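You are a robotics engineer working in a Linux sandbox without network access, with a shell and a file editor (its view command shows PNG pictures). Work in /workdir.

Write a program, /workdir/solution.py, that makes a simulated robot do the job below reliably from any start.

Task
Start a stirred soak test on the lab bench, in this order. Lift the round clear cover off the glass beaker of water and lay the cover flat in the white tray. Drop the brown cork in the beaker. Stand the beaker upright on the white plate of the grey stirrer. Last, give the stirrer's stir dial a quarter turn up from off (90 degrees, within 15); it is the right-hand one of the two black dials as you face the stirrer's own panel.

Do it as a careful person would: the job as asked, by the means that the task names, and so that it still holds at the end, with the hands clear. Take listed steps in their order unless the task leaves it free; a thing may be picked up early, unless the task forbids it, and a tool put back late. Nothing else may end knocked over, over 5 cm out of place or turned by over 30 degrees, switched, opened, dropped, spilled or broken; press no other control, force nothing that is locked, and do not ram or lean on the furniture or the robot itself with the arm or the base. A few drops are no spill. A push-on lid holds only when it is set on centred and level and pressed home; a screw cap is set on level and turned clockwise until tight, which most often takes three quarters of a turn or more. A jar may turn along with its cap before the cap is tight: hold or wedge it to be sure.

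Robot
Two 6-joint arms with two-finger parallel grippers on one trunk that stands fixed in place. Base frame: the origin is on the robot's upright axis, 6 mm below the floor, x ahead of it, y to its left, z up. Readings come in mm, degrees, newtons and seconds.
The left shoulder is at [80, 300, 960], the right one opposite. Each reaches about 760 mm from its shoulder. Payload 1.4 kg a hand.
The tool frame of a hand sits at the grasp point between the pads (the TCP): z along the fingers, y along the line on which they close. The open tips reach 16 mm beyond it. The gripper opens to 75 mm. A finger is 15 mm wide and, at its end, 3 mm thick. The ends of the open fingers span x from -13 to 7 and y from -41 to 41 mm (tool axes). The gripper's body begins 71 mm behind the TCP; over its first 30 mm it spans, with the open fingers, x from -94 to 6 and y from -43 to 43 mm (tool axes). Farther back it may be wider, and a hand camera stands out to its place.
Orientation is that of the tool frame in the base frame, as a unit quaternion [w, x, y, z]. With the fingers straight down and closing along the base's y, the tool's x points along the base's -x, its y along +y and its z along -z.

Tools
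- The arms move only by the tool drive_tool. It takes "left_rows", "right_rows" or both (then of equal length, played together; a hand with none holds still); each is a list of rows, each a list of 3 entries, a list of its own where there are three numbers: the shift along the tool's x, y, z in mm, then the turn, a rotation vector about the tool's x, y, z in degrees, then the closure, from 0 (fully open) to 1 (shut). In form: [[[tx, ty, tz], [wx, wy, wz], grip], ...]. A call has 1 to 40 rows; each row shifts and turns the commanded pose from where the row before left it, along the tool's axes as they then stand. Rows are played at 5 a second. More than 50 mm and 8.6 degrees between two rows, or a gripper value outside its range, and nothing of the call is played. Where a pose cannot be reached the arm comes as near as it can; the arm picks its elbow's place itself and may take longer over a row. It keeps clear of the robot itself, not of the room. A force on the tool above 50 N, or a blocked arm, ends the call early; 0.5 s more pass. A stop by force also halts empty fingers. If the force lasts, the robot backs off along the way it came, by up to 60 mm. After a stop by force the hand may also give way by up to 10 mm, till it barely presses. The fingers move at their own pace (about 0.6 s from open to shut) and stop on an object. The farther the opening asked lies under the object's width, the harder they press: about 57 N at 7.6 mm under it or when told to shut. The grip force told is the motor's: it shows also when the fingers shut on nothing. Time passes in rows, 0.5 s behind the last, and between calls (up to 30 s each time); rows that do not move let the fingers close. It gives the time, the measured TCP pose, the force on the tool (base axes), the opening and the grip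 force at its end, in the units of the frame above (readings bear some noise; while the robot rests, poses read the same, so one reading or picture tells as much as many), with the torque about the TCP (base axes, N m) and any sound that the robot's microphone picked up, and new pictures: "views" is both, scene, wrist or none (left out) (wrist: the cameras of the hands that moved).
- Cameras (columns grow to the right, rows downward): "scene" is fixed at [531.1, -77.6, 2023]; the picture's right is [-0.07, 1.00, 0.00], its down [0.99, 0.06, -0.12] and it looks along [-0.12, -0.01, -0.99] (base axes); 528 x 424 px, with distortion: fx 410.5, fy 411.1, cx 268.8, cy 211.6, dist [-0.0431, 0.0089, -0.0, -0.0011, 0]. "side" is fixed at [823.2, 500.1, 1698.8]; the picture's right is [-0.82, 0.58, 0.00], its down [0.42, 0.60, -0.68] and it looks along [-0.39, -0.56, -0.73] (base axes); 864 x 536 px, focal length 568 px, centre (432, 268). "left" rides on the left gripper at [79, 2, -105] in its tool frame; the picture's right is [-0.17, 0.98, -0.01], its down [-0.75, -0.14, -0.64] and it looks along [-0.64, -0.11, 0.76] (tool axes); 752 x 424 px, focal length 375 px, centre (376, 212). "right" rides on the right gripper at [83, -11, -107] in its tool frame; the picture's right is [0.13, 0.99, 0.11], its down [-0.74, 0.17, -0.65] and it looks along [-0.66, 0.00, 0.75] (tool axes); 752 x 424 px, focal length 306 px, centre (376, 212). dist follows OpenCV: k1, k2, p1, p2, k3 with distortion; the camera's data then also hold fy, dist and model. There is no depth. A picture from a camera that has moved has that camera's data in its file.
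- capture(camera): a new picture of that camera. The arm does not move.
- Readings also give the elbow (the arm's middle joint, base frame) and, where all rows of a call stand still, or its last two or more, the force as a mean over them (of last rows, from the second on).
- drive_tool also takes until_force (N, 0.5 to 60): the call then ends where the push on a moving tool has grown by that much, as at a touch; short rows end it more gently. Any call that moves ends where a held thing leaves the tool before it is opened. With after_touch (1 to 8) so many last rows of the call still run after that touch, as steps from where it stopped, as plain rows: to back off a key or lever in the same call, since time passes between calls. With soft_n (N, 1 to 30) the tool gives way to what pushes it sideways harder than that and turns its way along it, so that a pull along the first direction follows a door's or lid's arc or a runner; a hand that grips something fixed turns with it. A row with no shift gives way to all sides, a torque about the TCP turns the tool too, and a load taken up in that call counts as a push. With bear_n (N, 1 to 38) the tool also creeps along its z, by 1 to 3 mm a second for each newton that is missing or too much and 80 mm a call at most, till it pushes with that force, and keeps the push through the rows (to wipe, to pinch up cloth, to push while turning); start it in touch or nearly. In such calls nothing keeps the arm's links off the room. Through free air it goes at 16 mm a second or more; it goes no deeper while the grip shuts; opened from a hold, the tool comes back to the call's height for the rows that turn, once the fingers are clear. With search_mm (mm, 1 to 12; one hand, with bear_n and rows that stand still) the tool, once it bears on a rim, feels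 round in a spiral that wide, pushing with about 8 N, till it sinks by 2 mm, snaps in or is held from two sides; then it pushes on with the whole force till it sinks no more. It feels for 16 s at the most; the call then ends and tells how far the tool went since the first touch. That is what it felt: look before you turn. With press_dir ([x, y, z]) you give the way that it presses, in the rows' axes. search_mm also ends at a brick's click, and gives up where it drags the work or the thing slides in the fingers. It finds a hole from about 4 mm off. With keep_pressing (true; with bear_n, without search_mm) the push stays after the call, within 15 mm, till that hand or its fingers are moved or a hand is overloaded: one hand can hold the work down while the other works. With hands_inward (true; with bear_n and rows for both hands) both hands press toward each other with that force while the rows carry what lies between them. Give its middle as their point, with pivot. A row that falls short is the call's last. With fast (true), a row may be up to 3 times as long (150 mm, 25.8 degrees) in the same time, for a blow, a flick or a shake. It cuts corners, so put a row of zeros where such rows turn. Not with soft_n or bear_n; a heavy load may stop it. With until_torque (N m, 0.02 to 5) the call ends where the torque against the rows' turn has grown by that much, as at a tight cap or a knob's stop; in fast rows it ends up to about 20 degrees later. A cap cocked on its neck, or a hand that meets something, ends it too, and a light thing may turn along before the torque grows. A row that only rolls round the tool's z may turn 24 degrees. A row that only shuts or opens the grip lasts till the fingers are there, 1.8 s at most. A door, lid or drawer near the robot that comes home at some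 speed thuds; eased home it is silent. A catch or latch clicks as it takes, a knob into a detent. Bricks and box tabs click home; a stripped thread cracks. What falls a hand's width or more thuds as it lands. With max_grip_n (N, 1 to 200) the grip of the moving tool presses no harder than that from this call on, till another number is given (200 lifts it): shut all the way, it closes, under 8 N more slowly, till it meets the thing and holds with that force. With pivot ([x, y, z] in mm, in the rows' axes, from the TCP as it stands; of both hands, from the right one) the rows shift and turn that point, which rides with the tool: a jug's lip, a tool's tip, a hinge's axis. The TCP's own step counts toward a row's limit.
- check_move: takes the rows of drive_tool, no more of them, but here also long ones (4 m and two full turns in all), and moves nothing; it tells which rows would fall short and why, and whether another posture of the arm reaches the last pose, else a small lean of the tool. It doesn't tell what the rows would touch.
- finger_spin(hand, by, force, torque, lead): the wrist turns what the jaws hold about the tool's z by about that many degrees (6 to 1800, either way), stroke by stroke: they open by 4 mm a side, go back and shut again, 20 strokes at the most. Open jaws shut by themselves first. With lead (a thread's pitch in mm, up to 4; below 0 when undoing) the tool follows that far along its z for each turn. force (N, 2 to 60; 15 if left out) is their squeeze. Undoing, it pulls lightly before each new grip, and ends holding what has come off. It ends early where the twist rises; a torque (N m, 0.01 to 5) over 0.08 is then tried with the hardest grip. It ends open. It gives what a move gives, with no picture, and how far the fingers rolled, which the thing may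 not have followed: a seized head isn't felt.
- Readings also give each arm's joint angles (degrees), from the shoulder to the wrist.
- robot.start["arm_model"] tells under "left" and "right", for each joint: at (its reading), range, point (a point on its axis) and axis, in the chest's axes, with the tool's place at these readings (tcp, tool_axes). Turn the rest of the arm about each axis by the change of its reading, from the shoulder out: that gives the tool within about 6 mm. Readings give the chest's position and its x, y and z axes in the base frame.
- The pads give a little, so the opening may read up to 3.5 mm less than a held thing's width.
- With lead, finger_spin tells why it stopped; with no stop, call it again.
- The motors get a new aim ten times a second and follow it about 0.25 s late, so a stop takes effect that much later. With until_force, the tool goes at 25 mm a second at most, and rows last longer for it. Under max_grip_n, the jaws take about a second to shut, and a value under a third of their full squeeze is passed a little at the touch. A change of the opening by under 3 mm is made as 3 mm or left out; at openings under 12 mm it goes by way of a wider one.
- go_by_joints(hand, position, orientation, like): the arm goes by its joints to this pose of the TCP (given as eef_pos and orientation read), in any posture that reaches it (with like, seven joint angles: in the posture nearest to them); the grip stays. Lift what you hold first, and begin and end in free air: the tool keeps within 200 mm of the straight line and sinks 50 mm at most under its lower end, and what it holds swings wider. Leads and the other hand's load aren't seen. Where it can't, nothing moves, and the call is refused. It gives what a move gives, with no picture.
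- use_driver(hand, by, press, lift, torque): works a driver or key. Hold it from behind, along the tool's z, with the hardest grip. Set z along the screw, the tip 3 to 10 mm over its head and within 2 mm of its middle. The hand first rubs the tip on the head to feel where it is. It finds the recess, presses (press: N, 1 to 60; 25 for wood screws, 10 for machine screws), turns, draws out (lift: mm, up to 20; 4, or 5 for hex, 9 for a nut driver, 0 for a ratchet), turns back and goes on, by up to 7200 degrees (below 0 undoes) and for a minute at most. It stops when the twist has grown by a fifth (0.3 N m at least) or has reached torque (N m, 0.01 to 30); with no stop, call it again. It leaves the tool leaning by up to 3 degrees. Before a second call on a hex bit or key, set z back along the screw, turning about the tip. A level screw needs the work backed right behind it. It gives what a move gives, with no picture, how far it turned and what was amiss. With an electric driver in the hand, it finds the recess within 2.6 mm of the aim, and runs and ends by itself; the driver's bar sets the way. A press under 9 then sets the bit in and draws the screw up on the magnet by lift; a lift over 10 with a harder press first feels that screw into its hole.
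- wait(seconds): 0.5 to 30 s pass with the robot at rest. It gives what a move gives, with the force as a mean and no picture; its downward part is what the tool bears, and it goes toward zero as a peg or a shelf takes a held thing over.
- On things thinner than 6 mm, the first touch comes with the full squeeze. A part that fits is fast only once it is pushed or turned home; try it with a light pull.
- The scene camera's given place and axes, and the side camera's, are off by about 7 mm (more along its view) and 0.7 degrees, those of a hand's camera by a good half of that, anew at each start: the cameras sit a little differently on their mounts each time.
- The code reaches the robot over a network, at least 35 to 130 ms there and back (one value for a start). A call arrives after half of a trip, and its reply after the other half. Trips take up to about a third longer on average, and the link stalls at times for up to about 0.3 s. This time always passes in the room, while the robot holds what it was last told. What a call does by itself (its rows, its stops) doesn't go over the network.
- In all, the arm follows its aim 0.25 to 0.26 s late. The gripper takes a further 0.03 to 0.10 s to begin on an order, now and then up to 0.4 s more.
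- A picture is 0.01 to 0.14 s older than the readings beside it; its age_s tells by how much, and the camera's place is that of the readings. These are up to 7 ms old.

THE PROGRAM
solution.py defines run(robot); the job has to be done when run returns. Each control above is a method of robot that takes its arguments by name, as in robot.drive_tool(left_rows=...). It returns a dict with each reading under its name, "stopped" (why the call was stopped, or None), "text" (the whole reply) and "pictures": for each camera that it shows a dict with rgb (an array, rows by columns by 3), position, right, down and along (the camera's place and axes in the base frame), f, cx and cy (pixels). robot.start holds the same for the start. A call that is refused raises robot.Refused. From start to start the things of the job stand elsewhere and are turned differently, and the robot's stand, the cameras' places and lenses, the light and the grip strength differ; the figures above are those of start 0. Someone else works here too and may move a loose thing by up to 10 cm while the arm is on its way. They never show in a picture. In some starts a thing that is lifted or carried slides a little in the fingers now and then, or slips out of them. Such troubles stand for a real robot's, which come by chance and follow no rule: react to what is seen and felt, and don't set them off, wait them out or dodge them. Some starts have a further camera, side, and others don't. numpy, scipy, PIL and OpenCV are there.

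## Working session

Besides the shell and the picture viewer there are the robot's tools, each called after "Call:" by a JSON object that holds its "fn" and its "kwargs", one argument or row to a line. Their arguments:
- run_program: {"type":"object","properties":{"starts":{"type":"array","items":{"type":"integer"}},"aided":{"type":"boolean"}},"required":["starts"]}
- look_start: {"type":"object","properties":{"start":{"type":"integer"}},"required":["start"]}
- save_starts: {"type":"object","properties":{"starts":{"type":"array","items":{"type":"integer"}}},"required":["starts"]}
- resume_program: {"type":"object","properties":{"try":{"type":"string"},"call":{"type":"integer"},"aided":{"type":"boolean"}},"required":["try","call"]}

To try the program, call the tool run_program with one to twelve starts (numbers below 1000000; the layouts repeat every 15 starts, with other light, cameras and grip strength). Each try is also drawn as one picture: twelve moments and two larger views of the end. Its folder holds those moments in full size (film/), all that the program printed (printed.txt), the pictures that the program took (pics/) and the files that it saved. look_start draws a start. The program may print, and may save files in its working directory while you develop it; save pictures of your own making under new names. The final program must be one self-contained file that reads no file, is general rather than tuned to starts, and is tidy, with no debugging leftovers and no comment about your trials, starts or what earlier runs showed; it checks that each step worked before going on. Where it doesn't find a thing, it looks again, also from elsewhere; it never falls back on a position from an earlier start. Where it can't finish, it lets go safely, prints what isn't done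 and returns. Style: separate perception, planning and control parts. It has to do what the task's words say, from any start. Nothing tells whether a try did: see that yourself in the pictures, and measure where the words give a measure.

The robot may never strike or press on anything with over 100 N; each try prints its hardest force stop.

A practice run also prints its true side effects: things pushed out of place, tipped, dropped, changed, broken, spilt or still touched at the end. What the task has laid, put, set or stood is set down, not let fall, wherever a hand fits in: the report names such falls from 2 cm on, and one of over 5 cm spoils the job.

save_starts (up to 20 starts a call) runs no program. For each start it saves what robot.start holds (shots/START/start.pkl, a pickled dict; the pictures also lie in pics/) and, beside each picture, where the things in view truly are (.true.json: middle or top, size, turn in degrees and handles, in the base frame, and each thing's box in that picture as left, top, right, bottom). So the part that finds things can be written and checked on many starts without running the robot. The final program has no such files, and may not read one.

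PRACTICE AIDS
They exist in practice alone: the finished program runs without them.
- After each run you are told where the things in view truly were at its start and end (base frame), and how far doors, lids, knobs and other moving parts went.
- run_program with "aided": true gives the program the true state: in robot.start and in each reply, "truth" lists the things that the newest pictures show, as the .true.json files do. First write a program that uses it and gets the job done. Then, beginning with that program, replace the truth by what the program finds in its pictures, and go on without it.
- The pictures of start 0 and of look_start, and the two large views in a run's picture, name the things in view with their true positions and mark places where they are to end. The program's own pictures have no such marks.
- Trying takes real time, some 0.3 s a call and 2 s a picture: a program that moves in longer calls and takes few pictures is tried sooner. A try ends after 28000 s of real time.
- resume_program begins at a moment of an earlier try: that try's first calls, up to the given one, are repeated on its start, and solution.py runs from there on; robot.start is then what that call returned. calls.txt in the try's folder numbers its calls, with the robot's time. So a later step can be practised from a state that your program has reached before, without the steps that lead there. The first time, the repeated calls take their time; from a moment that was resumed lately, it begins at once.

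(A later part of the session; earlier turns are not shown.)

```bash
cd /workdir && cat src/e_plan.py
```

```text
# ======================================================================================================
# Planning: grasps, and ways to them that keep clear of things
# ======================================================================================================

HOME = np.array([0.0, -25.0, 88.0, 82.0, 90.0, 0.0])
CLUTTER_HEIGHT, TRAVEL_HEIGHT, HOVER = 180.0, 240.0, 25.0
TOUCH = 1000.0
PINCH_OPENING, LAY_OPENING, CORK_OPENING, DIAL_OPENING = 26.0, 16.0, 64.0, 26.0
CORK_FINGERS = hand_balls(CORK_OPENING)[0][:16]

# On its way to the poses, the hand halts at each of the stops to look.
Plan = namedtuple("Plan", "cost hand stops poses")


class Setback(Exception):
    """A step didn't go as planned."""


def posture(world, hand, pose):
    """Motor angles for a pose, short of the joints' limits and of a straight elbow; None if there are none."""
    angles, limits = world.motor_angles(hand, pose), world.kinematics[hand].limits
    if angles is None or np.any(angles < limits[:, 0] + 3) or np.any(angles > limits[:, 1] - 3) or angles[2] < 30:
        return None
    return angles


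def azimuth(world, hand, point):
    return bearing(point - world.kinematics[hand].base)


def strain(world, hand, point):
    """The cost of having to reach a far point later on."""
    return max(norm(FLAT * (point - world.kinematics[hand].base)) - 620, 0) / 2


def hulls(world):
    """Convex bodies that wrap the robot's trunk and the things, each with its name."""
    yield "trunk", SHOULDER_BOARD
    for name in world.things():
        if name == "tray":
            length, width, height = world.belief[name][3:]
            inner, outer = oblong(length, width), oblong(length + 2 * TRAY_RIM, width + 2 * TRAY_RIM)
            for side in range(4):
                wall = np.array([inner[side - 1], outer[side - 1], outer[side], inner[side]])
                yield name, Solid(wall, wall + height * UP).placed(world.pose(name))
        elif name == "stirrer":
            yield from zip(["stirrer"] * 6 + ["dial"], world.solids(name))
        else:
            yield name, world.solids(name)[0]


def clearance(points, centres, radii):
    """How far each point is from the nearest of some balls."""
    return np.min(np.linalg.norm(points[:, None] - centres, axis=2) - radii, axis=1)


class Surroundings:
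    """What an arm and its load have to keep clear of. The other arm waits at home."""

    def __init__(self, world, hand, opening=None, ignored=()):
        self.world, self.hand = world, hand
        self.opening = world.opening[hand] if opening is None else opening
        solids = [(world.holder.get(name) == hand, solid) for name, solid in hulls(world) if name not in ignored]
        self.planes = [solid.planes for held, solid in solids if not held]
        self.load = world.tool(hand).local(np.vstack([np.zeros((0, 3))] + [solid.points[::4] for held, solid in solids if held]))
        self.load_axis = world.hold(hand).R[:, 2]
        self.most_tilt = max(20, self.tilt(world.tool(hand)) + 10) if world.load(hand) == "beaker" else 180
        other, = set(HANDS) - {hand}
        self.other_arm = arm_balls(world, other, HOME, FULL_OPENING)

    def tilt(self, tool):
        """How far from upright the load is at a pose of the tool."""
        return np.degrees(np.arccos(np.clip(tool.R[2] @ self.load_axis, -1, 1)))

    def cost(self, angles, least_margin=2.0):
        """Nothing for a posture with room to spare, and over TOUCH for one that touches something or tips the beaker."""
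        world = self.world
        centres, radii = arm_balls(world, self.hand, angles, self.opening)
        tool = world.tool(self.hand, angles)
        centres, radii = np.vstack([centres, tool(self.load)]), np.r_[radii, np.zeros(len(self.load))]
        to_arms = clearance(centres, *self.other_arm) - 20
        to_arms[WRIST_ON] = np.minimum(to_arms, clearance(centres, centres[UPPER_ARM], radii[UPPER_ARM]))[WRIST_ON]
        gaps = np.array([(centres @ normals.T - offsets).max(1) for normals, offsets in self.planes] + [to_arms]) - radii
        margins = np.clip(0.2 * (TIP_REACH - tool.local(centres)[:, 2]), least_margin, 25)
        cost = 60 * np.sum(np.maximum(1 - gaps / margins, 0).max(1) ** 2)
        cost += TOUCH * (gaps.min() < 0 or self.tilt(tool) > self.most_tilt)
        if world.clutter is not None:
            beside = sample(world.clutter, TopView.cells(centres)[None])[0]
            gap = np.min(np.maximum(beside, centres[:, 2] - world.level() - CLUTTER_HEIGHT) - radii)
            cost += 0.5 * max(25 - gap, 0)
        return cost


def choose(world, plans, task, opening=None, ignored=()):
    """The cheapest plan that is in reach and touches nothing, counting its tightest pass."""
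    surroundings = {hand: Surroundings(world, hand, opening, ignored) for hand in HANDS}
    chosen = Plan(np.inf, None, None, None)
    for plan in sorted(plans, key=lambda plan: plan.cost):
        if plan.cost >= chosen.cost:
            break
        poses = plan.poses + plan.stops
        postures = list(takewhile(lambda angles: angles is not None, (posture(world, plan.hand, pose) for pose in poses)))
        if len(postures) == len(poses):
            tightest = max(surroundings[plan.hand].cost(angles) for angles in postures)
            cost = plan.cost + tightest + max(0.0, 50 - min(angles[2] for angles in postures))
            if tightest < TOUCH and cost < chosen.cost:
                chosen = plan._replace(cost=cost)
    if chosen.hand is None:
        raise Setback(f"no hand has the reach and the room to {task}")
    return chosen


def sweep(kinematics, waypoints, stride=25.0, swing=5.5):
    """Postures along straight lines in joint space, no farther apart at the tool than a stride and a swing."""
    path = []
    for start, end in zip(waypoints, waypoints[1:]):
        poses = [kinematics.forward(angles) for angles in np.linspace(start, end, 5)]
        steps = [a.inverse() @ b for a, b in zip(poses, poses[1:])]
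        count = 1 + int(4 * max(max(norm(step.p) / stride, norm(spin_of(step.R)) / swing) for step in steps))
        path.extend(np.linspace(start, end, count + 1)[1:])
    return path


def raised(world, hand, angles, height):
    """A list of the posture, if any, that holds the tool as these angles do but no lower than a height."""
    tool = world.tool(hand, angles)
    lift, inward = max(height - tool.p[2], 0) * UP, -heading(azimuth(world, hand, tool.p))
    options = [posture(world, hand, tool + (lift + back * inward)) for back in range(0, 200, 20)]
    return [option for option in options if option is not None][:1]


def route(world, hand, goal):
    """Postures that lead to a goal: directly, at the height of the higher end, or by a detour above the bench."""
    start, surroundings = world.angles[hand], Surroundings(world, hand)
    heights = max(world.tool(hand, end).p[2] for end in (start, goal)), world.level() + TRAVEL_HEIGHT
    ascents, descents = ([[]] + [raised(world, hand, end, height) for height in heights] for end in (start, goal))
    paths = [sweep(world.kinematics[hand], [start, *sum(detour, []), goal]) for detour in product(ascents, ([], [HOME]), descents)]
    least, chosen = np.inf, None
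    for path in sorted(paths, key=len):
        if len(path) >= least:
            break
        costs = [1 + surroundings.cost(angles, 25.0) for angles in path]
        if max(costs[2:], default=0) < TOUCH and sum(costs) < least:
            least, chosen = sum(costs), path
    if chosen is None:
        raise Setback(f"the {hand} arm has no clear way")
    return chosen


def line(world, hand, poses, stride):
    """Postures that take the tool along straight lines through poses."""
    path, poses = [], [world.tool(hand), *poses]
    for start, end in zip(poses, poses[1:]):
        count = 1 + int(max(norm(end.p - start.p) / stride, norm(spin_of(start.R.T @ end.R)) / 4))
        path += [world.motor_angles(hand, start.toward(end, share)) for share in np.linspace(0, 1, count + 1)[1:]]
    if any(angles is None for angles in path):
        raise Setback(f"the {hand} arm can't reach along a line")
    return path


def plan_vantage(world, point, hands=HANDS, distance=330.0):
    """A pose above the bench from which a hand's camera sees a point, past the fingers."""
    plans = []
    for hand, pitch, away, swerve in product(hands, range(80, 20, -5), (0, 40, 80, 140, 200), (0, 20, -20)):
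        axes = tool_axes(azimuth(world, hand, point) + swerve, pitch)
        sight = spin(LEFT * -22)[:, 2] * (distance + away)
        pose = Pose(point - axes @ (world.lens(hand).p + sight), axes)
        if pose.p[2] > world.level() + 150 and norm(FLAT * (pose.p - world.kinematics[hand].base)) > 190:
            plans.append(Plan((80 - pitch) / 2 + away / 8 + abs(swerve) / 3, hand, [pose], [pose + -30 * UP]))
    return choose(world, plans, "look at the bench", FULL_OPENING)


def plan_retreat(world, hand):
    """A short way up for a hand with a load; for an empty one, back from whatever it is at."""
    tool = world.tool(hand)
    ways = [(0, 30), (20, 30)] if world.load(hand) else [(60, 10), (45, 25), (25, 45), (0, 50)]
    plans = [Plan(10 * rank, hand, [], [tool.advanced(-back) + up * UP]) for rank, (back, up) in enumerate(ways)]
    return choose(world, plans, "draw back")


def plan_pinch(world):
    """Pinch the cover's overhang between level fingers, and lift it."""
    cover, scale = world.pose("cover"), world.scale("cover")
    middle = world.pose("beaker").p * FLAT + (cover.p[2] + COVER_THICKNESS * scale / 2 + 0.5) * UP
    standoff, plans = BEAKER_RADIUS * world.scale("beaker") + 2.0 + TIP_REACH, []
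    for hand, swerve, pitch, roll in product(HANDS, range(-60, 61, 10), (0, 3, 6, 9, 12), (90, -90)):
        pinch = Pose(middle, tool_axes(azimuth(world, hand, middle) + swerve, pitch, roll)).advanced(-standoff)
        bite = COVER_RADIUS * scale - norm(FLAT * (pinch.advanced(TIP_REACH).p - cover.p))
        cost = abs(swerve) / 4 + 2 * pitch + strain(world, hand, world.middle("tray")) + 10 * max(6 - bite, 0)
        plans.append(Plan(cost, hand, [pinch.advanced(-45) + 55 * UP, pinch.advanced(-25)], [pinch, pinch + 40 * UP]))
    return choose(world, plans, "pinch the cover", PINCH_OPENING, ("cover", "beaker"))


def plan_lay(world):
    """Bring the cover's far edge to the tray's floor, lower its near edge on a finger, and slip away."""
    hand, floor, plans = world.holder["cover"], world.middle("tray"), []
    radius, held = COVER_RADIUS * world.scale("cover"), world.tool(hand).local(world.solids("cover")[0].points)
    for swerve, roll, pitch in product(range(-50, 51, 10), (90, -90), (22, 26, 30)):
        yaw = azimuth(world, hand, floor) + swerve
        axes = tool_axes(yaw, pitch, roll)
        rim = held @ axes.T
        middle = rim.mean(0) * FLAT + rim[:, 2].min() * UP - radius * (1 - np.cos(np.radians(pitch))) * heading(yaw)
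        touch = Pose(floor - middle, axes)
        tip = touch([0, -np.sign(axes[2, 1]) * LAY_OPENING / 2, TIP_REACH])
        for steeper, height in ((20, 10), (20, 16), (10, 22)):
            drop = max(tip[2] - floor[2] - height, 0)
            lowered = touch.swung(steeper * heading(yaw + 90), tip) + -drop * (UP + 0.25 * heading(yaw))
            cost = abs(swerve) / 4 + pitch + height + abs(roll - np.sign(world.tool(hand).R[2, 1]) * 90)
            plans.append(Plan(cost, hand, [touch + 70 * UP], [touch, lowered, lowered.advanced(-40)]))
    return choose(world, plans, "lay the cover in the tray", LAY_OPENING, ("cover",))


def fingers_above(pose, height):
    """A pose, raised if need be till the fingers, opened for the cork, are above a height."""
    return pose + max(height - pose(CORK_FINGERS)[:, 2].min(), 0) * UP


def plan_cork_grasp(world):
    """Take the cork, best by its ends or its sides, with the fingertips just above the bench."""
    cork, floor, plans = world.pose("cork"), world.level(world.holder["cork"]), []
    for hand, swerve, pitch, roll in product(HANDS, range(-90, 91, 6), range(5, 100, 5), (0, 12, -12)):
        axes = tool_axes(azimuth(world, hand, cork.p) + swerve, pitch, roll)
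        off_axis = np.degrees(np.arccos(min(abs(unit(FLAT * axes[:, 1]) @ cork.R[:, 2]), 1)))
        askew = min(off_axis, 90 - off_axis) / 35
        if askew < 1:
            grasp = fingers_above(Pose(cork.p - axes @ [-1.0, 0.0, 9.0], axes), floor + 3.0)
            stops = [grasp.advanced(-60) + 30 * UP, grasp.advanced(-28)]
            stops = [stop + max(floor + 20 - stop(world.lens(hand).p)[2], 0) * UP for stop in stops]
            cost = abs(pitch - 65) / 3 + abs(swerve) / 6 + abs(roll) + 40 * askew ** 2 + strain(world, hand, world.pose("beaker").p) / 2
            plans.append(Plan(cost, hand, stops, [grasp, grasp + 25 * UP, stops[0]]))
    return choose(world, plans, "take the cork", CORK_OPENING, ("cork",))


def plan_drop(world):
    """Hold the cork over the middle of the beaker's mouth, with the fingers free to open above the rim."""
    hand, mouth, plans = world.holder["cork"], world.seat("beaker").p, []
    for swerve, pitch, roll, gap in product((0, 15, -15), range(-10, 60, 5), (0, 45, -45), (12, 20, 30)):
        axes = tool_axes(azimuth(world, hand, mouth) + swerve, pitch, roll)
        release = fingers_above(Pose(mouth - axes @ world.hold(hand).p, axes), mouth[2] + gap)
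        away = release.advanced(-50) + 20 * UP
        cost = abs(swerve) / 3 + abs(pitch - 45) / 4 + abs(roll) / 3 + gap
        plans.append(Plan(cost, hand, [away], [release, release + 10 * UP, away]))
    return choose(world, plans, "hold the cork over the beaker", CORK_OPENING, ("cork",))


def stands(world, hand, hold, place, leeway):
    """Costs and poses of a hand that stand the beaker, held at a pose in the tool frame, at a place or a little short of it."""
    yaw = azimuth(world, hand, place)
    for swerve, nearer in product((0, 15, -15, 30, -30), range(0, leeway + 1, 8)):
        turn = spin(UP * (yaw + swerve - bearing(hold.R[1]) + 90))
        yield abs(swerve) / 4 + (nearer / 5) ** 2, Pose(place - nearer * heading(yaw), turn) @ hold.inverse()


def plan_beaker_grasp(world, place):
    """Grip the beaker from the side, best halfway up, such that the same hand can stand it at a place.

    The fingertips go past its axis as far as its width allows.
    """
    beaker, mouth, plans = world.pose("beaker"), world.seat("beaker").p, []
    depth = np.interp(FULL_OPENING - 2 * BEAKER_RADIUS * world.scale("beaker"), [-1.0, 0.5, 3.0], [-4.0, 3.0, 12.0])
    surroundings = {hand: Surroundings(world, hand, FULL_OPENING, ("beaker",)) for hand in HANDS}
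    for hand, swerve, pitch in product(HANDS, range(-40, 41, 10), range(1, 35, 3)):
        yaw, grasps = azimuth(world, hand, mouth) + swerve, []
        for higher in range(0, 31, 5):
            grasp = Pose(mouth + (higher - 44) * UP, tool_axes(yaw, pitch)).advanced(depth - TIP_REACH)
            angles, risk = posture(world, hand, grasp), (higher / 3.5) ** 2
            grasps.append((TOUCH if angles is None else risk + surroundings[hand].cost(angles), risk, grasp))
        tightness, risk, grasp = min(grasps)
        if tightness < TOUCH:
            stops = [Pose(mouth - 85 * heading(yaw) + 20 * UP, tool_axes(yaw, pitch + 12)), grasp.advanced(-22 - depth)]
            cost = abs(swerve) / 4 + abs(pitch - 28) / 4 + risk
            plans += [Plan(cost + more, hand, stops, [grasp, stand + HOVER * UP, stand, grasp + HOVER * UP])
                      for more, stand in stands(world, hand, grasp.inverse() @ beaker, place, 32)]
    return choose(world, plans, "carry the beaker", FULL_OPENING, ("beaker",))


def plan_lift(world, place):
    """Raise the beaker till it clears the height of a place, drawing it in if need be."""
    hand = world.holder["beaker"]
    lifted = world.tool(hand) + (place[2] + HOVER - world.pose("beaker").p[2]) * UP
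    inward = -heading(azimuth(world, hand, lifted.p))
    return choose(world, [Plan(back, hand, [], [lifted + back * inward]) for back in range(0, 200, 10)], "raise the beaker")


def plan_set_down(world, place):
    """Stand the beaker at a place: upright if the wrist allows, else leaning no more than it recovers from when let go."""
    hand, plans = world.holder["beaker"], []
    hold, radius = world.hold(hand), BEAKER_RADIUS * world.scale("beaker")
    for lean in range(-30, 31, 6):
        foot = hold.swung(lean * LEFT, hold.p).advanced(-radius * abs(np.sin(np.radians(lean))))
        plans += [Plan(cost + 25 * abs(lean), hand, [stand + HOVER * UP], [stand, stand.advanced(-70)])
                  for cost, stand in stands(world, hand, foot, place, 40)]
    return choose(world, plans, "set the beaker down", FULL_OPENING, ("beaker",))


def can_carry(world, place):
    try:
        plan_beaker_grasp(world, place)
    except Setback:
        return False
    return True


def plan_relay(world):
    """A clear spot on the bench that the beaker can be carried to, and from there on to the plate."""
    beaker, plate = world.pose("beaker"), world.middle("plate")
    base = min((arm.base for arm in world.kinematics.values()), key=lambda point: norm(point - plate))
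    spots = beaker.p + np.array(list(product(range(-160, 161, 20), range(-160, 161, 20), [0])))
    room = np.minimum(world.pose("edge").local(spots)[:, 0], sample(world.clutter, TopView.cells(spots)[None])[0])
    for name, solid in hulls(world):
        if name not in ("edge", "beaker"):
            room = np.minimum(room, solid.distance(spots + 20 * UP))
    costs = np.linalg.norm(spots - base, axis=1) + 0.3 * np.linalg.norm(spots - beaker.p, axis=1) - 2 * np.minimum(room, 80)
    for spot in [spots[index] for index in np.argsort(costs) if room[index] > BEAKER_RADIUS + 18][:12]:
        afterward = copy.copy(world)
        afterward.belief = world.belief.shifted(world.belief.slots["beaker"][:3], spot - beaker.p)
        if can_carry(afterward, plate) and can_carry(world, spot):
            return spot
    raise Setback("no hand has the reach and the room to carry the beaker")


def plan_dial(world, angle):
    """Grip the stir dial's bar and swing the hand round the dial's axis until the dial stands at an angle."""
    dial, scale, plans = world.dial(), world.scale(), []
    turn = (world.belief["dial"][0] - angle) * dial.R[:, 2]
    for hand, flip, tilt in product(HANDS, (0, 180), range(-40, 51, 10)):
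        axes = dial.R @ spin(UP * flip) @ spin(LEFT * (180 + tilt))
        corner = 7.5 * abs(np.sin(np.radians(tilt)))
        grasp = Pose(dial.advanced(KNOB_DEPTH * scale + 2.0 + corner).p, axes).advanced(-TIP_REACH)
        poses = [grasp.swung(share * turn, dial.p) for share in np.linspace(0, 1, 5)]
        stops = [grasp.advanced(-60) + 20 * UP, grasp.advanced(-25)]
        plans.append(Plan(abs(tilt) / 4 + strain(world, hand, dial.p) / 2, hand, stops, poses + [poses[-1].advanced(-50)]))
    return choose(world, plans, "turn the stir dial", DIAL_OPENING, ("dial",))
```

```bash
cd /workdir && cat src/c_world.py
```

```text
# ======================================================================================================
# Perception: the things' shapes, and what is known of where they are
# ======================================================================================================

DARK, PALE, PLAIN = ("light", -1), ("light", 1), ("light", 0)
YELLOW, BLUE, BROWN = ("yellow", 1), ("yellow", -1), ("red", 1)

# Nominal sizes. Each thing's true scale is measured in the pictures.
BENCH_HEIGHT, PLATE_HEIGHT, PLATE_WIDTH = 880.0, 100.0, 175.0
BEAKER_RADIUS, BEAKER_HEIGHT, WATER_RADIUS, WATER_LEVEL = 35.0, 95.0, 32.8, 19.5
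COVER_RADIUS, COVER_THICKNESS = 45.0, 4.6
CORK_RADIUS, CORK_LENGTH = 11.8, 44.0
TRAY_FLOOR, TRAY_RIM, TRAY_HEIGHT = 4.0, 7.5, 29.5
KNOB_DEPTH, BAR_DEPTH, BAR_WIDTH = 12.6, 24.6, 7.6
BEVEL = 0.5  # rounded edges show this far inside a thing's size

# The stirrer's frame lies on the bench under the plate's middle, x away from the panel.
# A dial's frame has z out of the panel and x toward the off mark.
HOUSING_SIDE = np.array([[-150.7, 99, 9.3], [-138.9, 99, 86.0], [118.3, 99, 84.5], [118.3, 99, 9.3]])
HOUSING = Solid(HOUSING_SIDE, HOUSING_SIDE * [1, -1, 1])
PLATE = Solid(oblong(PLATE_WIDTH - 1, PLATE_WIDTH - 1, 93.3), oblong(PLATE_WIDTH + 1, PLATE_WIDTH + 1, 98.7), PALE)
STIR_SEAT, HEAT_SEAT = (Pose([-147.9, side, 48.0], spin(LEFT * -81.4)) for side in (-45.2, 45.2))
KNOB = Solid(circle(16.7, 0, 24), circle(15.8, KNOB_DEPTH, 24), DARK)
BAR = Solid(oblong(30.7, BAR_WIDTH, KNOB_DEPTH), oblong(30.7, BAR_WIDTH, BAR_DEPTH), DARK, "last sides")
POINTER = Solid(oblong(10.4, 2.8, BAR_DEPTH) + 10.1 * AHEAD, oblong(10.4, 2.8, BAR_DEPTH + 0.2) + 10.1 * AHEAD, PALE)
BENCH = Solid(oblong(1000, 4000, -900) + 500 * AHEAD, oblong(1000, 4000) + 500 * AHEAD, shown="")
BENCH_EDGE = [Solid(*[[[0, y, 0], [3000, y, 0], [3000, y, -1]] for y in (start, start + 50)], shown="sides", clear=True)
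              for start in range(-400, 400, 50)]
COVER = [Solid(circle(COVER_RADIUS - BEVEL, 0.2), circle(COVER_RADIUS - BEVEL, COVER_THICKNESS - 0.2), tone)
         for tone in (YELLOW, PLAIN)]
GLASS = Solid(circle(BEAKER_RADIUS - BEVEL, 1), circle(BEAKER_RADIUS - 0.2, BEAKER_HEIGHT - 1), shown="first sides rim")
CORK = Solid(circle(CORK_RADIUS, BEVEL - CORK_LENGTH / 2, 24), circle(CORK_RADIUS, CORK_LENGTH / 2 - BEVEL, 24), BROWN)

# Sections of a finger in the tool frame: z, the x of its two flanks, and the y of its pad and its back when shut.
FINGER_SECTIONS = [(14.0, 7.0, -5.8, 0.1, 2.8), (-12.5, 7.0, -28.2, 0.8, 7.4), (-44.0, 7.0, -50.3, 1.6, 20.4),
                   (-52.0, 7.0, -70.0, 3.0, 24.0), (-68.0, 7.0, -85.0, 3.0, 24.0)]
GRIPPER_BODY = Solid(oblong(100, 86, -58) - 44 * AHEAD, oblong(100, 86, -101) - 44 * AHEAD, shown="")
FULL_OPENING, TIP_REACH = 75.0, 16.0
SHOULDER_BOARD = Solid(oblong(255, 870, 835) + 68 * AHEAD, oblong(255, 870, 885) + 68 * AHEAD)


def read_pose(reply, hand):
    return Pose(reply[f"{hand}_eef_pos"], Rotation.from_quat(np.roll(reply[f"{hand}_orientation"], -1)).as_matrix())


def sheet(ring, tone):
    """A flat patch whose whole border shows."""
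    return Solid(ring - 0.1 * UP, ring, tone, "first last", clear=True)


def tray_rim(length, width):
    """The edges of the pale rim round a tray's opening, as (ring, tone). A glaring bench may be paler still."""
    outer = oblong(length + 2 * TRAY_RIM, width + 2 * TRAY_RIM, 0, 14)
    return [(oblong(length, width, 0, 7), DARK), (outer, PALE), (outer, PLAIN)]


def gripper_solids(opening):
    solids = [GRIPPER_BODY]
    for side in (1, -1):
        rings = [np.array([[x, side * (opening / 2 + y), z] for x, y in ((near, pad), (near, back), (far, back), (far, pad))])
                 for z, near, far, pad, back in FINGER_SECTIONS]
        solids += [Solid(a, b, DARK, shown) for a, b, shown in zip(rings, rings[1:], ("first sides", "sides", "", ""))]
    return solids


# For the groups of the belief: how far off a guess from a picture may be, and how little is known without one.
SPREADS = {"room": ([0, 0.015], [15, 0.08]),
           "stirrer": ([5, 5, 2.5], [99, 99, 30]),
           "edge": ([2, 2, 0.5], [99, 99, 30]),
           "tray": ([10, 10, 3, 20, 20, 0], [99, 99, 30, 20, 20, 2]),
           "beaker": ([5, 5, 0, 0, 0, 0], [99, 99, 0, 0, 0, 0]),
           "cover": ([5, 5, 0, 0, 0, 0], [99, 99, 0, 0, 0, 0]),
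           "cork": ([5, 5, 0, 0, 0, 12], [99, 99, 0.4, 0, 0, 40]),
           "cork tilt": (0, 0)}


class World:
    """The things' places and sizes and the errors of the cameras and arms, as one belief.

    A loose thing has a pose on its holder: the bench, the plate, the tray, the beaker's rim or a hand.
    In a hand, its numbers tell how it has slid since it was taken.
    Methods that take a belief answer for that one instead of the present one.
    """

    LOOSE = ("beaker", "cover", "cork")
    PLAY = [0.7] * 3 + [0.15] * 3  # the error of the tool's pose that is each posture's own

    def __init__(self, start):
        self.kinematics = {hand: Kinematics(start["arm_model"][hand], np.array(start["chest position"])) for hand in HANDS}
        self.mounts = {hand: read_pose(start, hand).inverse() @ Picture(start["pictures"][hand]).pose for hand in HANDS}
        self.angles, self.opening, self.holder, self.taken, self.clutter = {}, {}, {}, {}, None
        self.belief = Belief()
        self.belief.set("room", [0.0, 1.0], SPREADS["room"][1])
        self.belief.set("dial", [0.0], 0.0)
        self.belief.set("cork tilt", [0.0], 0.0)
        self.belief.set("sizes", [1.0, 1.0, 1.0, WATER_LEVEL], [0.012, 0.012, 0.025, 1.5])
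        for camera in ("scene", "side"):
            self.belief.set(camera, np.zeros(6), [4, 4, 10, 0.5, 0.5, 0.5])
        for hand in HANDS:
            self.belief.set(f"{hand} mount", np.zeros(6), [2, 2, 5, 0.3, 0.3, 0.3])
            self.belief.set(f"{hand} joints", np.zeros(6), [0.55, 0.25, 0.35, 2.2, 1.3, 2.2])
            self.belief.set(f"{hand} base", np.zeros(3), [9, 5, 3])
            self.belief.set(f"{hand} play", np.zeros(6), self.PLAY)
        self.read(start)

    def read(self, reply):
        """Take in the robot's readings. The tool's pose gives the joint angles more finely than they are told."""
        for hand in HANDS:
            angles = self.kinematics[hand].inverse(read_pose(reply, hand))
            if angles is None:
                angles = np.array(reply[f"{hand}_joint angles"])[self.kinematics[hand].used]
            self.belief.fade(f"{hand} play", np.exp(-norm(angles - self.angles.get(hand, angles)) / 40), self.PLAY)
            self.angles[hand], self.opening[hand] = angles, reply[f"{hand}_opening"]

    def things(self):
        return [name for name, holder in self.holder.items() if holder != "beaker" or holder in self.holder]

    def stack(self, name):
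        """A thing and the cover on it."""
        return [name] + ["cover"] * (name == self.holder.get("cover") == "beaker")

    def groups(self, name):
        """The groups of the belief that a thing's or a hand's place depends on."""
        if name in HANDS:
            return [f"{name} joints", f"{name} base", f"{name} play"]
        if name in self.LOOSE:
            holder = self.holder[name]
            return [name, "sizes", "room"] + (self.groups(holder) if holder in HANDS + self.LOOSE else [])
        return ["room", "stirrer", "dial"] if name in ("stirrer", "dial") else ["room", name]

    def scale(self, name="stirrer", belief=None):
        belief = belief or self.belief
        return belief["room"][1] * (belief["sizes"][self.LOOSE.index(name)] if name in self.LOOSE else 1.0)

    def seat(self, holder, belief=None):
        """The frame that the things on a holder are placed in."""
        belief = belief or self.belief
        if holder in HANDS:
            return self.tool(holder, belief=belief)
        if holder == "beaker":
            return self.pose(holder, belief).advanced(BEAKER_HEIGHT * self.scale(holder, belief))
        floor, scale = belief["room"]
        return Pose(UP * (floor + scale * (BENCH_HEIGHT + {"bench": 0.0, "tray": TRAY_FLOOR, "plate": PLATE_HEIGHT}[holder])))

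    def level(self, holder="bench"):
        return self.seat(holder).p[2]

    def pose(self, name, belief=None):
        belief = belief or self.belief
        seat, values = self.seat(self.holder[name], belief), belief[name]
        if self.holder[name] in HANDS:
            return seat.nudged(values) @ self.taken[name]
        if name == "cork":
            return seat.nudged(values) @ Pose(R=spin(LEFT * belief["cork tilt"]))
        return seat.nudged(values if name in self.LOOSE else [values[0], values[1], 0, 0, 0, values[2]])

    def dial(self):
        """The stir dial's frame, turned as the dial is."""
        return self.pose("stirrer") @ Pose(STIR_SEAT.p * self.scale(), STIR_SEAT.R @ spin(-UP * self.belief["dial"]))

    def middle(self, holder):
        """The middle of the plate or of the tray's floor."""
        return self.pose("stirrer" if holder == "plate" else holder).p * FLAT + self.level(holder) * UP

    def load(self, hand):
        """The thing that a hand holds, if any."""
        return next((name for name, holder in self.holder.items() if holder == hand), None)

    def hold(self, hand):
        """The pose of a hand's load in the tool frame."""
        return self.tool(hand).inverse() @ self.pose(self.load(hand)) if self.load(hand) else Pose()

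    def lens(self, hand):
        """The pose of a hand's camera in the tool frame."""
        return self.mounts[hand].nudged(self.belief[f"{hand} mount"])

    def tool(self, hand, angles=None, belief=None):
        """Where the tool truly is when the motors read these angles."""
        belief = belief or self.belief
        angles = self.angles[hand] if angles is None else angles
        pose = self.kinematics[hand].forward(angles + belief[f"{hand} joints"]) + belief[f"{hand} base"]
        return pose.nudged(belief[f"{hand} play"])

    def motor_angles(self, hand, pose):
        """The readings at which the tool is truly at a pose; None if it is too far."""
        play = Pose().nudged(self.belief[f"{hand} play"])
        angles = self.kinematics[hand].inverse(pose @ play.inverse() + -self.belief[f"{hand} base"])
        return None if angles is None else angles - self.belief[f"{hand} joints"]

    def put(self, name, holder, place, spread):
        """Note that a loose thing now rests on a holder, at or under a place."""
        self.holder[name] = holder
        self.belief.set(name, [*self.seat(holder).local(place)[:2], 0, 0, 0, 0], [spread, spread, 0, 0, 0, 0])

    def take(self, name, hand):
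        """Note that a hand has shut on a thing, which settles a little between the pads."""
        self.taken[name] = self.tool(hand).inverse() @ self.pose(name)
        self.holder[name] = hand
        self.belief.set(name, np.zeros(6), self.freedom(name, 2.0))

    def freedom(self, name, distance):
        """The spreads with which a thing may have shifted on its holder by about this distance."""
        if self.holder[name] in HANDS:
            return {"beaker": [distance, 1, distance, 2, min(distance, 15), 2], "cover": [2, 1, 2, 2, 2, 2],
                    "cork": [distance, 2, distance, 15, 15, 8]}[name]
        turning = 2.0 * distance * (name == "cork")
        return {"stirrer": [distance, distance, distance / 3],
                "tray": [distance, distance, distance / 2, 0, 0, 0]}.get(name, [distance, distance, 0, 0, 0, turning])

    def bears(self, holder, places):
        """Which places lie over the plate, over the tray or over the bare bench."""
        sizes = {"plate": ("stirrer", PLATE_WIDTH * self.scale())}
        if "tray" in self.holder:
            sizes["tray"] = "tray", self.belief["tray"][3:5]
        over = {key: np.all(np.abs(self.pose(name).local(places)[..., :2]) < size / 2, -1) for key, (name, size) in sizes.items()}
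        return over[holder] if holder in over else ~np.any(list(over.values()), 0)

    def possible(self, name, belief):
        """Whether a thing can be where a belief has it: between the pads of its hand, or over what it rests on."""
        holder = self.holder.get(name)
        if holder in HANDS:
            pads = self.seat(holder, belief)(np.linspace(-10, TIP_REACH, 4)[:, None] * UP)
            return self.solids(name, belief)[0].distance(pads).min() < 12
        return name not in self.LOOSE or self.bears(holder, self.pose(name, belief).p)

    def solids(self, name, belief=None):
        belief = belief or self.belief
        pose, scale = self.pose("stirrer" if name == "dial" else name, belief), self.scale(name, belief)
        if name in ("stirrer", "dial"):
            parts = [part.placed(STIR_SEAT @ Pose(R=spin(-UP * belief["dial"]))) for part in (BAR, POINTER)]
            if name == "stirrer":
                parts = [HOUSING, PLATE, *(part.placed(HEAT_SEAT) for part in (KNOB, BAR, POINTER)), KNOB.placed(STIR_SEAT), *parts]
        elif name == "beaker":
            parts = [GLASS, sheet(circle(WATER_RADIUS, belief["sizes"][3]), BLUE)]
        elif name == "tray":
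            (length, width, height), scale = belief[name][3:], 1.0
            parts = [sheet(ring + height * UP, tone) for ring, tone in tray_rim(length, width)]
            parts.append(Solid(*(oblong(length + TRAY_RIM, width + TRAY_RIM, z, 10) for z in (0, height - 3)), DARK, "first",
                               clear=self.holder.get("cover") in ("tray", *HANDS)))
        elif name == "edge":
            parts = [BENCH, *BENCH_EDGE]
        else:
            parts = COVER if name == "cover" else [CORK]
        return [part.placed(pose, scale) for part in parts]


class View:
    """One picture, with the robot as it stood when the picture was taken."""

    def __init__(self, world, source, data):
        self.world, self.source, self.picture = world, source, Picture(data)
        self.angles = dict(world.angles)
        self.free = np.ones(self.picture.rgb.shape[:2], np.uint8)
        if source in HANDS:
            self.mount = world.kinematics[source].forward(self.angles[source]).inverse() @ self.picture.pose
            self.gripper = gripper_solids(world.opening[source])
            self.free[self.silhouette(self.solids(world.belief, source), 5)] = 0
        camera = self.camera(world.belief)
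        for hand in set(HANDS) - {source}:
            centres, radii = arm_balls(world, hand, self.angles[hand], world.opening[hand])
            for pixel, radius, depth in zip(self.picture.project(camera, centres), radii, camera.local(centres)[:, 2]):
                if depth > 100:
                    cv2.circle(self.free, pixel.astype(int).tolist(), int((radius + 12) * self.picture.focal[0] / depth), 0, -1)

    @property
    def screens(self):
        """The things that can hide one another."""
        return self.world.things() + [self.source] * (self.source in HANDS)

    def camera(self, belief):
        if self.source in HANDS:
            tool = self.world.tool(self.source, self.angles[self.source], belief)
            return (tool @ self.mount).nudged(belief[f"{self.source} mount"])
        return self.picture.pose.nudged(belief[self.source])

    def groups(self, names):
        own = [f"{self.source} mount", *self.world.groups(self.source)] if self.source in HANDS else [self.source]
        return own + [group for name in names for group in self.world.groups(name)]

    def solids(self, belief, name):
        if name == self.source:
            tool = self.world.tool(name, self.angles[name], belief)
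            return [solid.placed(tool) for solid in self.gripper]
        return self.world.solids(name, belief)

    def frames(self, pixels, past_robot=True):
        """Which pixels lie in the picture and, if asked, clear of the robot."""
        column, row = np.clip(pixels, 0, self.picture.size - 1).astype(int).T
        return np.all((pixels > 3) & (pixels < self.picture.size - 4), 1) & (self.free[row, column] >= past_robot)

    def shows(self, name, pixels):
        """Which pixels of a thing are in view. A cork afloat hides a part of the beaker."""
        column, row = np.clip(pixels, 0, self.picture.size - 1).astype(int).T
        corked = self.picture.brown[row, column] * (name == "beaker" and "cork" not in self.world.holder)
        return self.frames(pixels, name != self.source) & (corked == 0)

    def sees(self, belief, name, share=0.6):
        """Whether this share of a thing lies in the picture, clear of the robot and the stirrer."""
        camera, points = self.camera(belief), self.solids(belief, name)[0].points
        seen = self.frames(self.picture.project(camera, points)) & (camera.local(points)[:, 2] > 10)
        if name != "stirrer":
            seen &= ~self.solids(belief, "stirrer")[0].hides(camera.p, points)
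        return seen.mean() > share

    def silhouette(self, solids, margin=0):
        """The pixels that some solids cover, with a margin round them."""
        mask, camera = np.zeros(self.picture.rgb.shape[:2], np.uint8), self.camera(self.world.belief)
        for solid in solids:
            corners = np.rint(self.picture.project(camera, solid.points)).astype(np.int32)
            cv2.fillConvexPoly(mask, cv2.convexHull(corners), 1)
        return cv2.dilate(mask, np.ones((2 * margin + 1,) * 2, np.uint8)) > 0


def hand_balls(opening):
    """Balls that wrap the fingers and the gripper's body, in the tool frame."""
    sections = np.array(FINGER_SECTIONS)
    sections[0, 0] = TIP_REACH - 1
    shares = np.linspace(0, len(sections) - 1, 9)
    sections = np.column_stack([np.interp(shares, np.arange(len(sections)), column) for column in sections.T])
    points = [[x, side * (opening / 2 + back), z] for z, near, far, _, back in sections
              for x in np.linspace(near, far, 4) for side in (1, -1)]
    points += [[x, y, z] for x in np.linspace(-94, 6, 5) for y in (-43, 0, 43) for z in (-71, -101)]
    return np.array(points), np.ones(len(points))


UPPER_ARM, WRIST_ON = slice(6), slice(12, None)  # among an arm's balls


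def arm_balls(world, hand, angles, opening):
    """Centres and radii of balls that wrap an arm, from its shoulder to its hand and that hand's camera."""
    kinematics, tool = world.kinematics[hand], world.tool(hand, angles)
    links = kinematics.links(angles + world.belief[f"{hand} joints"])
    _, shoulder, elbow, wrist, motor, _ = (link(point) + world.belief[f"{hand} base"]
                                           for link, point in zip(links, kinematics.points))
    centres, radii = hand_balls(opening)
    camera, hub = tool(world.lens(hand).advanced(-12).p), tool(kinematics.wrist)
    neck = hub + 42 * tool.R[:, 2]
    rods = [(shoulder, elbow, 45, 6), (elbow, wrist, 42, 7), (wrist, hub, 42, 3), (hub, motor, 42, 2), (hub, neck, 34, 3),
            (neck, camera, 7, 8), (camera, camera, 15, 1)]
    return (np.vstack([np.linspace(start, end, count) for start, end, _, count in rods] + [tool(centres)]),
            np.concatenate([np.full(count, radius) for _, _, radius, count in rods] + [radii]))
```

```bash
cd /workdir && cat probe2.sh; cat inj_resume.py; cat mk.sh; cat src/z_debug.py; sed -n 85,100p runs/041_start174/calls.txt | cut -c1-300; ls runs/041_start174/pics | tail -30; ls runs | tail
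```

```text
#!/bin/bash
# throw-away solution.py that prints the readings and the true beaker pose
cat > /workdir/solution.py <<P
import numpy as np
def run(robot):
    r=robot.start
    if 'left_opening' not in r: r=robot.wait(seconds=0.5)
    h=max(('left','right'),key=lambda h:r[h+'_gripper_force']) if '$1'=='' else '$1'
    print(h,[ (k,r[h+'_'+k]) for k in ('eef_pos','force','torque','opening','gripper_force')],r['stopped'],[l for l in r['text'].split('\n') if 'sound' in l or 'heard' in l])
    c=robot.capture(camera=h)
    print([t for t in c.get('truth',[]) if 'beaker' in t['name']])
    for cam in ('scene','side'):
        try: robot.capture(camera=cam)
        except Exception as e: pass
P
def _resumed(robot):
    D = pickle.load(open('/workdir/runs/034_start162/looks.pkl', 'rb')); L = D['looks'][30]
    now = robot.start; robot.start = D['start']; job = Job(robot); w = job.world
    w.belief = Belief(*L['belief']); w.holder, w.angles = dict(L['holder']), dict(L['angles']); w.taken = {k: Pose(*v) for k, v in L['taken'].items()}
    if 'left_opening' not in now: now = robot.r.drive_tool(left_rows=[[[0, 0, 0], [0, 0, 0], 1]])
    w.read(now); _S['reply'] = now; job.lined_up = set(HANDS); arm = job.arms['left']; arm.closure = 1.0
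    M = [m for m in D['moves'] if m['hand'] == 'left']; k = next(i for i, m in enumerate(M) if m['load'])
    m = min((m for m in M if m['load']), key=lambda m: norm(m['q'] - w.angles['left'])); trail = m['aim'] - m['q']
    arm.aim = m['aim'] if norm(m['q'] - w.angles['left']) > 3 else w.angles['left'] + trail
    arm.rising, arm.falling = np.where(m['sense'] > 0, trail, trail + Arm.SLACK), np.where(m['sense'] < 0, trail, trail - Arm.SLACK)
    m = M[k - 1]; trail = m['aim'] - m['q']; arm.taken_at = w.tool('left', m['q'])
    arm.unladen = np.where(m['sense'] > 0, trail, trail + Arm.SLACK), np.where(m['sense'] < 0, trail, trail - Arm.SLACK)
    return job
def _run(robot):
    job = _resumed(robot); print('result', job.persist(job.move_beaker))
#!/bin/bash
# ./mk.sh -> dev build, ./mk.sh final -> clean build
cd /workdir; python3 - "$1" <<'P'
import glob,sys
parts=[open(f).read().strip('\n') for f in sorted(glob.glob('src/[a-h]_*.py'))]
if sys.argv[1]!='final': parts.append(open('src/z_debug.py').read().strip('\n'))
if sys.argv[1].endswith('.py'): parts.append(open(sys.argv[1]).read())
src='\n\n\n'.join(parts)+'\n'; compile(src,'solution.py','exec'); open('solution.py','w').write(src); print(len(src.split('\n')),'lines')
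P


# ---------------------------------------------------------------- dev only
import pickle, time, traceback, os
np.set_printoptions(precision=1, suppress=True, linewidth=250)
_out = open('out.txt', 'w'); _S = dict(n=0, calls=0, view=None, looks=[], clock=0, t0=time.time())
def wrapped(angle, period=360.0): return (angle + period / 2) % period - period / 2
def log(*a): _out.write(' '.join(map(str, a)) + '\n'); _out.flush()
def _flush():
    v = _S['view']
    if v is None: return
    w = v.world; _S['view'] = None
    try:
        o = Outline(v, w.belief, w.things() + [v.source] * (v.source in HANDS), spacing=6); im = v.picture.rgb.copy(); off, st = o.offsets(3.0)
        for (x, y), d, k in zip(o.spots, off, st): cv2.circle(im, (int(round(x)), int(round(y))), 1 if v.source in HANDS else 0, (0, 255, 0) if abs(d) < 1.2 and k > .3 else (255, 0, 0), -1)
    except Exception: im = v.picture.rgb
    cv2.imwrite(f"f{_S['n']:02d}.jpg", (im[::-1, ::-1] if v.source in HANDS else im)[..., ::-1])
def _news(truth):
    for t in truth or []:
        if 'centre' in t:
            line = f"{'_'.join(t['name'].split()[-2:])} {[int(x) for x in t['centre']]} {t.get('tilt', t.get('now'))}"; old = _S.get(t['name']); _S[t['name']] = line
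            if old != line and (old or t['name'] in ('sample pot lid', 'lab beaker', 'agglomerate cork', 'weighing tray')): yield line
class _Robot:
    def __init__(s, r): s.r, s.start, s.Refused = r, r.start, r.Refused
    def drive_tool(s, **k):
        _flush(); r = s.r.drive_tool(**k); _S['calls'] += 1; _S['reply'] = r; _S['clock'] = r['clock']
        extra = [l for l in r['text'].split('\n') if not l.startswith(('left_', 'right_', 'chest', 'clock')) and l.strip()]
        if r['stopped'] or any(('sound' in l or 'heard' in l or 'reach' in l) for l in extra) or _S['calls'] == 1: log('   TEXT', r['stopped'], extra)
        return r
    def go_by_joints(s, **k):
        _flush(); q = _S['world'].angles[k['hand']]; r = s.r.go_by_joints(**k); _S['calls'] += 1; log('    zero', k['hand'], np.delete(r[k['hand'] + '_joint angles'], 2) - q, np.delete(k['like'], 2) - q, r['stopped']); return r
    def capture(s, camera):
        _flush(); r = s.r.capture(camera=camera); _S['calls'] += 1; _S['n'] += 1; w = _S['world']
        _S['looks'].append(dict(n=_S['n'], cam=camera, pic=r['pictures'][camera], truth=r.get('truth'), belief=(w.belief.mean.copy(), w.belief.covariance.copy(), dict(w.belief.slots)),
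                                holder=dict(w.holder), taken={k: (v.p, v.R) for k, v in w.taken.items()}, angles=dict(w.angles), opening=dict(w.opening)))
        log(f"  PIC {_S['n']} {camera} call {_S['calls']} t {_S['clock']:.0f}", *_news(r.get('truth')))
        return r
def _wrap(owner, name, after=None, before=None):
    f = owner[name] if isinstance(owner, dict) else getattr(owner, name)
    def g(*a, **k):
        b = before(*a, **k) if before else None
        r = f(*a, **k)
        if after: after(b, r, *a, **k)
        return r
    g.__name__ = name
    owner.__setitem__(name, g) if isinstance(owner, dict) else setattr(owner, name, g)
_R = []
def _seen(b, r, s, view, name, *a, **k):
    w = s.world; msg = ''
    if name in w.holder:
        P = w.pose(name); msg = f"{w.holder[name]} {P.p} tilt {np.degrees(np.arccos(min(1, P.R[2, 2]))):.1f}" + (f" moved {P.p - b}" if b is not None else '') + (f" in tool {w.tool(view.source).local(P.p)}" if getattr(view, 'source', 0) in HANDS else '')
        if name == 'tray': msg += f" {w.belief['tray'][2:]}"
        if name == 'beaker': msg += f" dia {70 * w.scale('beaker'):.1f}"
        if name == 'stirrer': msg += f" dials {w.belief['dial']}"
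    log('     seen', name, np.round(r, 2) if isinstance(r, float) else r, ' '.join(_R), msg); _R.clear()
def _viewed(b, r, s, source):
    _S['view'] = r; log('     anchors', ' '.join(_R), *([s.world.belief[f'{source} {g}'] for g in ('joints', 'base', 'mount', 'play')] if source in HANDS else [])); _R.clear()
def _followed(b, r, s, postures, *a, **k):
    w = s.world; R = _S['reply']; _S.setdefault('moves', []).append(dict(hand=s.hand, aim=s.aim.copy(), q=w.angles[s.hand].copy(), goal=postures[-1], start=b, sense=getattr(s, 'sense', None), n=len(postures), F=R[s.hand + '_force'], T=R[s.hand + '_torque'], load=w.holder.get('beaker') == s.hand))
    log(f"    {s.hand[0]} n{len(postures)} at {s.tool.p} miss {s.tool.p - w.tool(s.hand, postures[-1]).p} F {np.array(R[s.hand + '_force'])}", *([w.angles[s.hand].round()] if len(postures) > 3 else []))
def _chosen(b, r, w, plans, task, *a, **k):
    P = r.poses[0]; z = P.R[:, 2]
    log(f"  PLAN {task} {r.hand} c{r.cost:.0f} y{wrapped(bearing(z) - azimuth(w, r.hand, P.p)):.0f} p{-np.degrees(np.arcsin(z[2])):.0f} r{np.degrees(np.arctan2(P.R[2, 1], -P.R[2, 0])):.0f} {time.time() - b:.1f}s")
_wrap(World, '__init__', lambda b, r, s, st: _S.update(world=s))
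_wrap(globals(), 'sighting', lambda b, r, v, name, *a, **k: _R.append(f'{r.rating:.2f}'))
_wrap(globals(), 'choose', _chosen, lambda *a, **k: time.time())
_wrap(Eyes, 'view', _viewed)
for _n in ('follow', 'find'): _wrap(Eyes, _n, _seen, lambda s, v, name, *a, **k: s.world.pose(name).p if name in s.world.holder else None)
_wrap(Eyes, 'read_dial', lambda b, r, s, v: (log('     dial', r, ' '.join(_R), s.world.belief['dial']), _R.clear()))
_wrap(globals(), 'brown_in_beaker', lambda b, r, v: log(f'     afloat {v.source} {r:.2f}'))
_wrap(globals(), 'borne_out', lambda b, r, vs, name, o, seen: (log(f'       lead {o.source} {o.world.pose(name, r.belief).p} {seen.rating:.2f}', *_R, f'-> {r.rating:.2f}'), _R.clear()), lambda *a: _R.clear())
_wrap(Arm, 'follow', _followed, lambda s, *a, **k: s.world.angles[s.hand].copy())
_wrap(Arm, 'grip', lambda b, r, s, o, *a, **k: log(f"    {s.hand[0]} GRIP {o:.1f} -> {s.opening} {_S['reply'][s.hand + '_gripper_force']} shift {s.tool.p - b} F {_S['reply'][s.hand + '_force']}"), lambda s, *a, **k: s.tool.p)
_wrap(Arm, 'unload', lambda b, r, s, pose: log(f'    unload {b - pose.p} -> {s.tool.p - pose.p}', _S['reply'][s.hand + '_force']), lambda s, *a: s.tool.p)
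_wrap(Setback, '__init__', lambda b, r, s, *a: log('  SETBACK', *a))
for _n in ('survey', 'uncover', 'add_cork', 'move_beaker', 'turn_dial', 'regroup'): _wrap(Job, _n, None, lambda s, _n=_n: log('STEP', _n, f"call {_S['calls']} real {time.time() - _S['t0']:.0f}"))
_run = run
def run(robot):
    try: _run(_Robot(robot))
    except Exception: log(traceback.format_exc()); print('EXC', traceback.format_exc().split('\n')[-2])
    _flush(); log('END', f"calls {_S['calls']} real {time.time() - _S['t0']:.0f} clock {_S['clock']}")
    pickle.dump(dict(start=robot.start, looks=_S['looks'], moves=_S.get('moves')), open('looks.pkl', 'wb'))
85 167.7 s drive_tool
86 168.9 s drive_tool
87 168.9 s capture
88 173.3 s drive_tool
89 173.4 s capture
90 181.9 s drive_tool
91 182.0 s capture
92 184.2 s drive_tool
93 186.4 s drive_tool
94 187.4 s drive_tool
95 189.2 s drive_tool
96 193.0 s drive_tool
97 193.1 s capture
98 193.7 s capture
99 193.9 s capture
100 199.3 s drive_tool
301_scene.json
301_scene.png
302_side.json
302_side.png
303_left.json
303_left.png
308_scene.json
308_scene.png
309_side.json
309_side.png
310_right.json
310_right.png
315_scene.json
315_scene.png
316_side.json
316_side.png
317_left.json
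317_left.png
320_scene.json
320_scene.png
321_side.json
321_side.png
322_left.json
322_left.png
327_scene.json
327_scene.png
328_side.json
328_side.png
329_right.json
329_right.png
040_start169
040_start170
041_start171
041_start172
041_start173
041_start174
041_start175
041_start176
041_start177
042_start174
```

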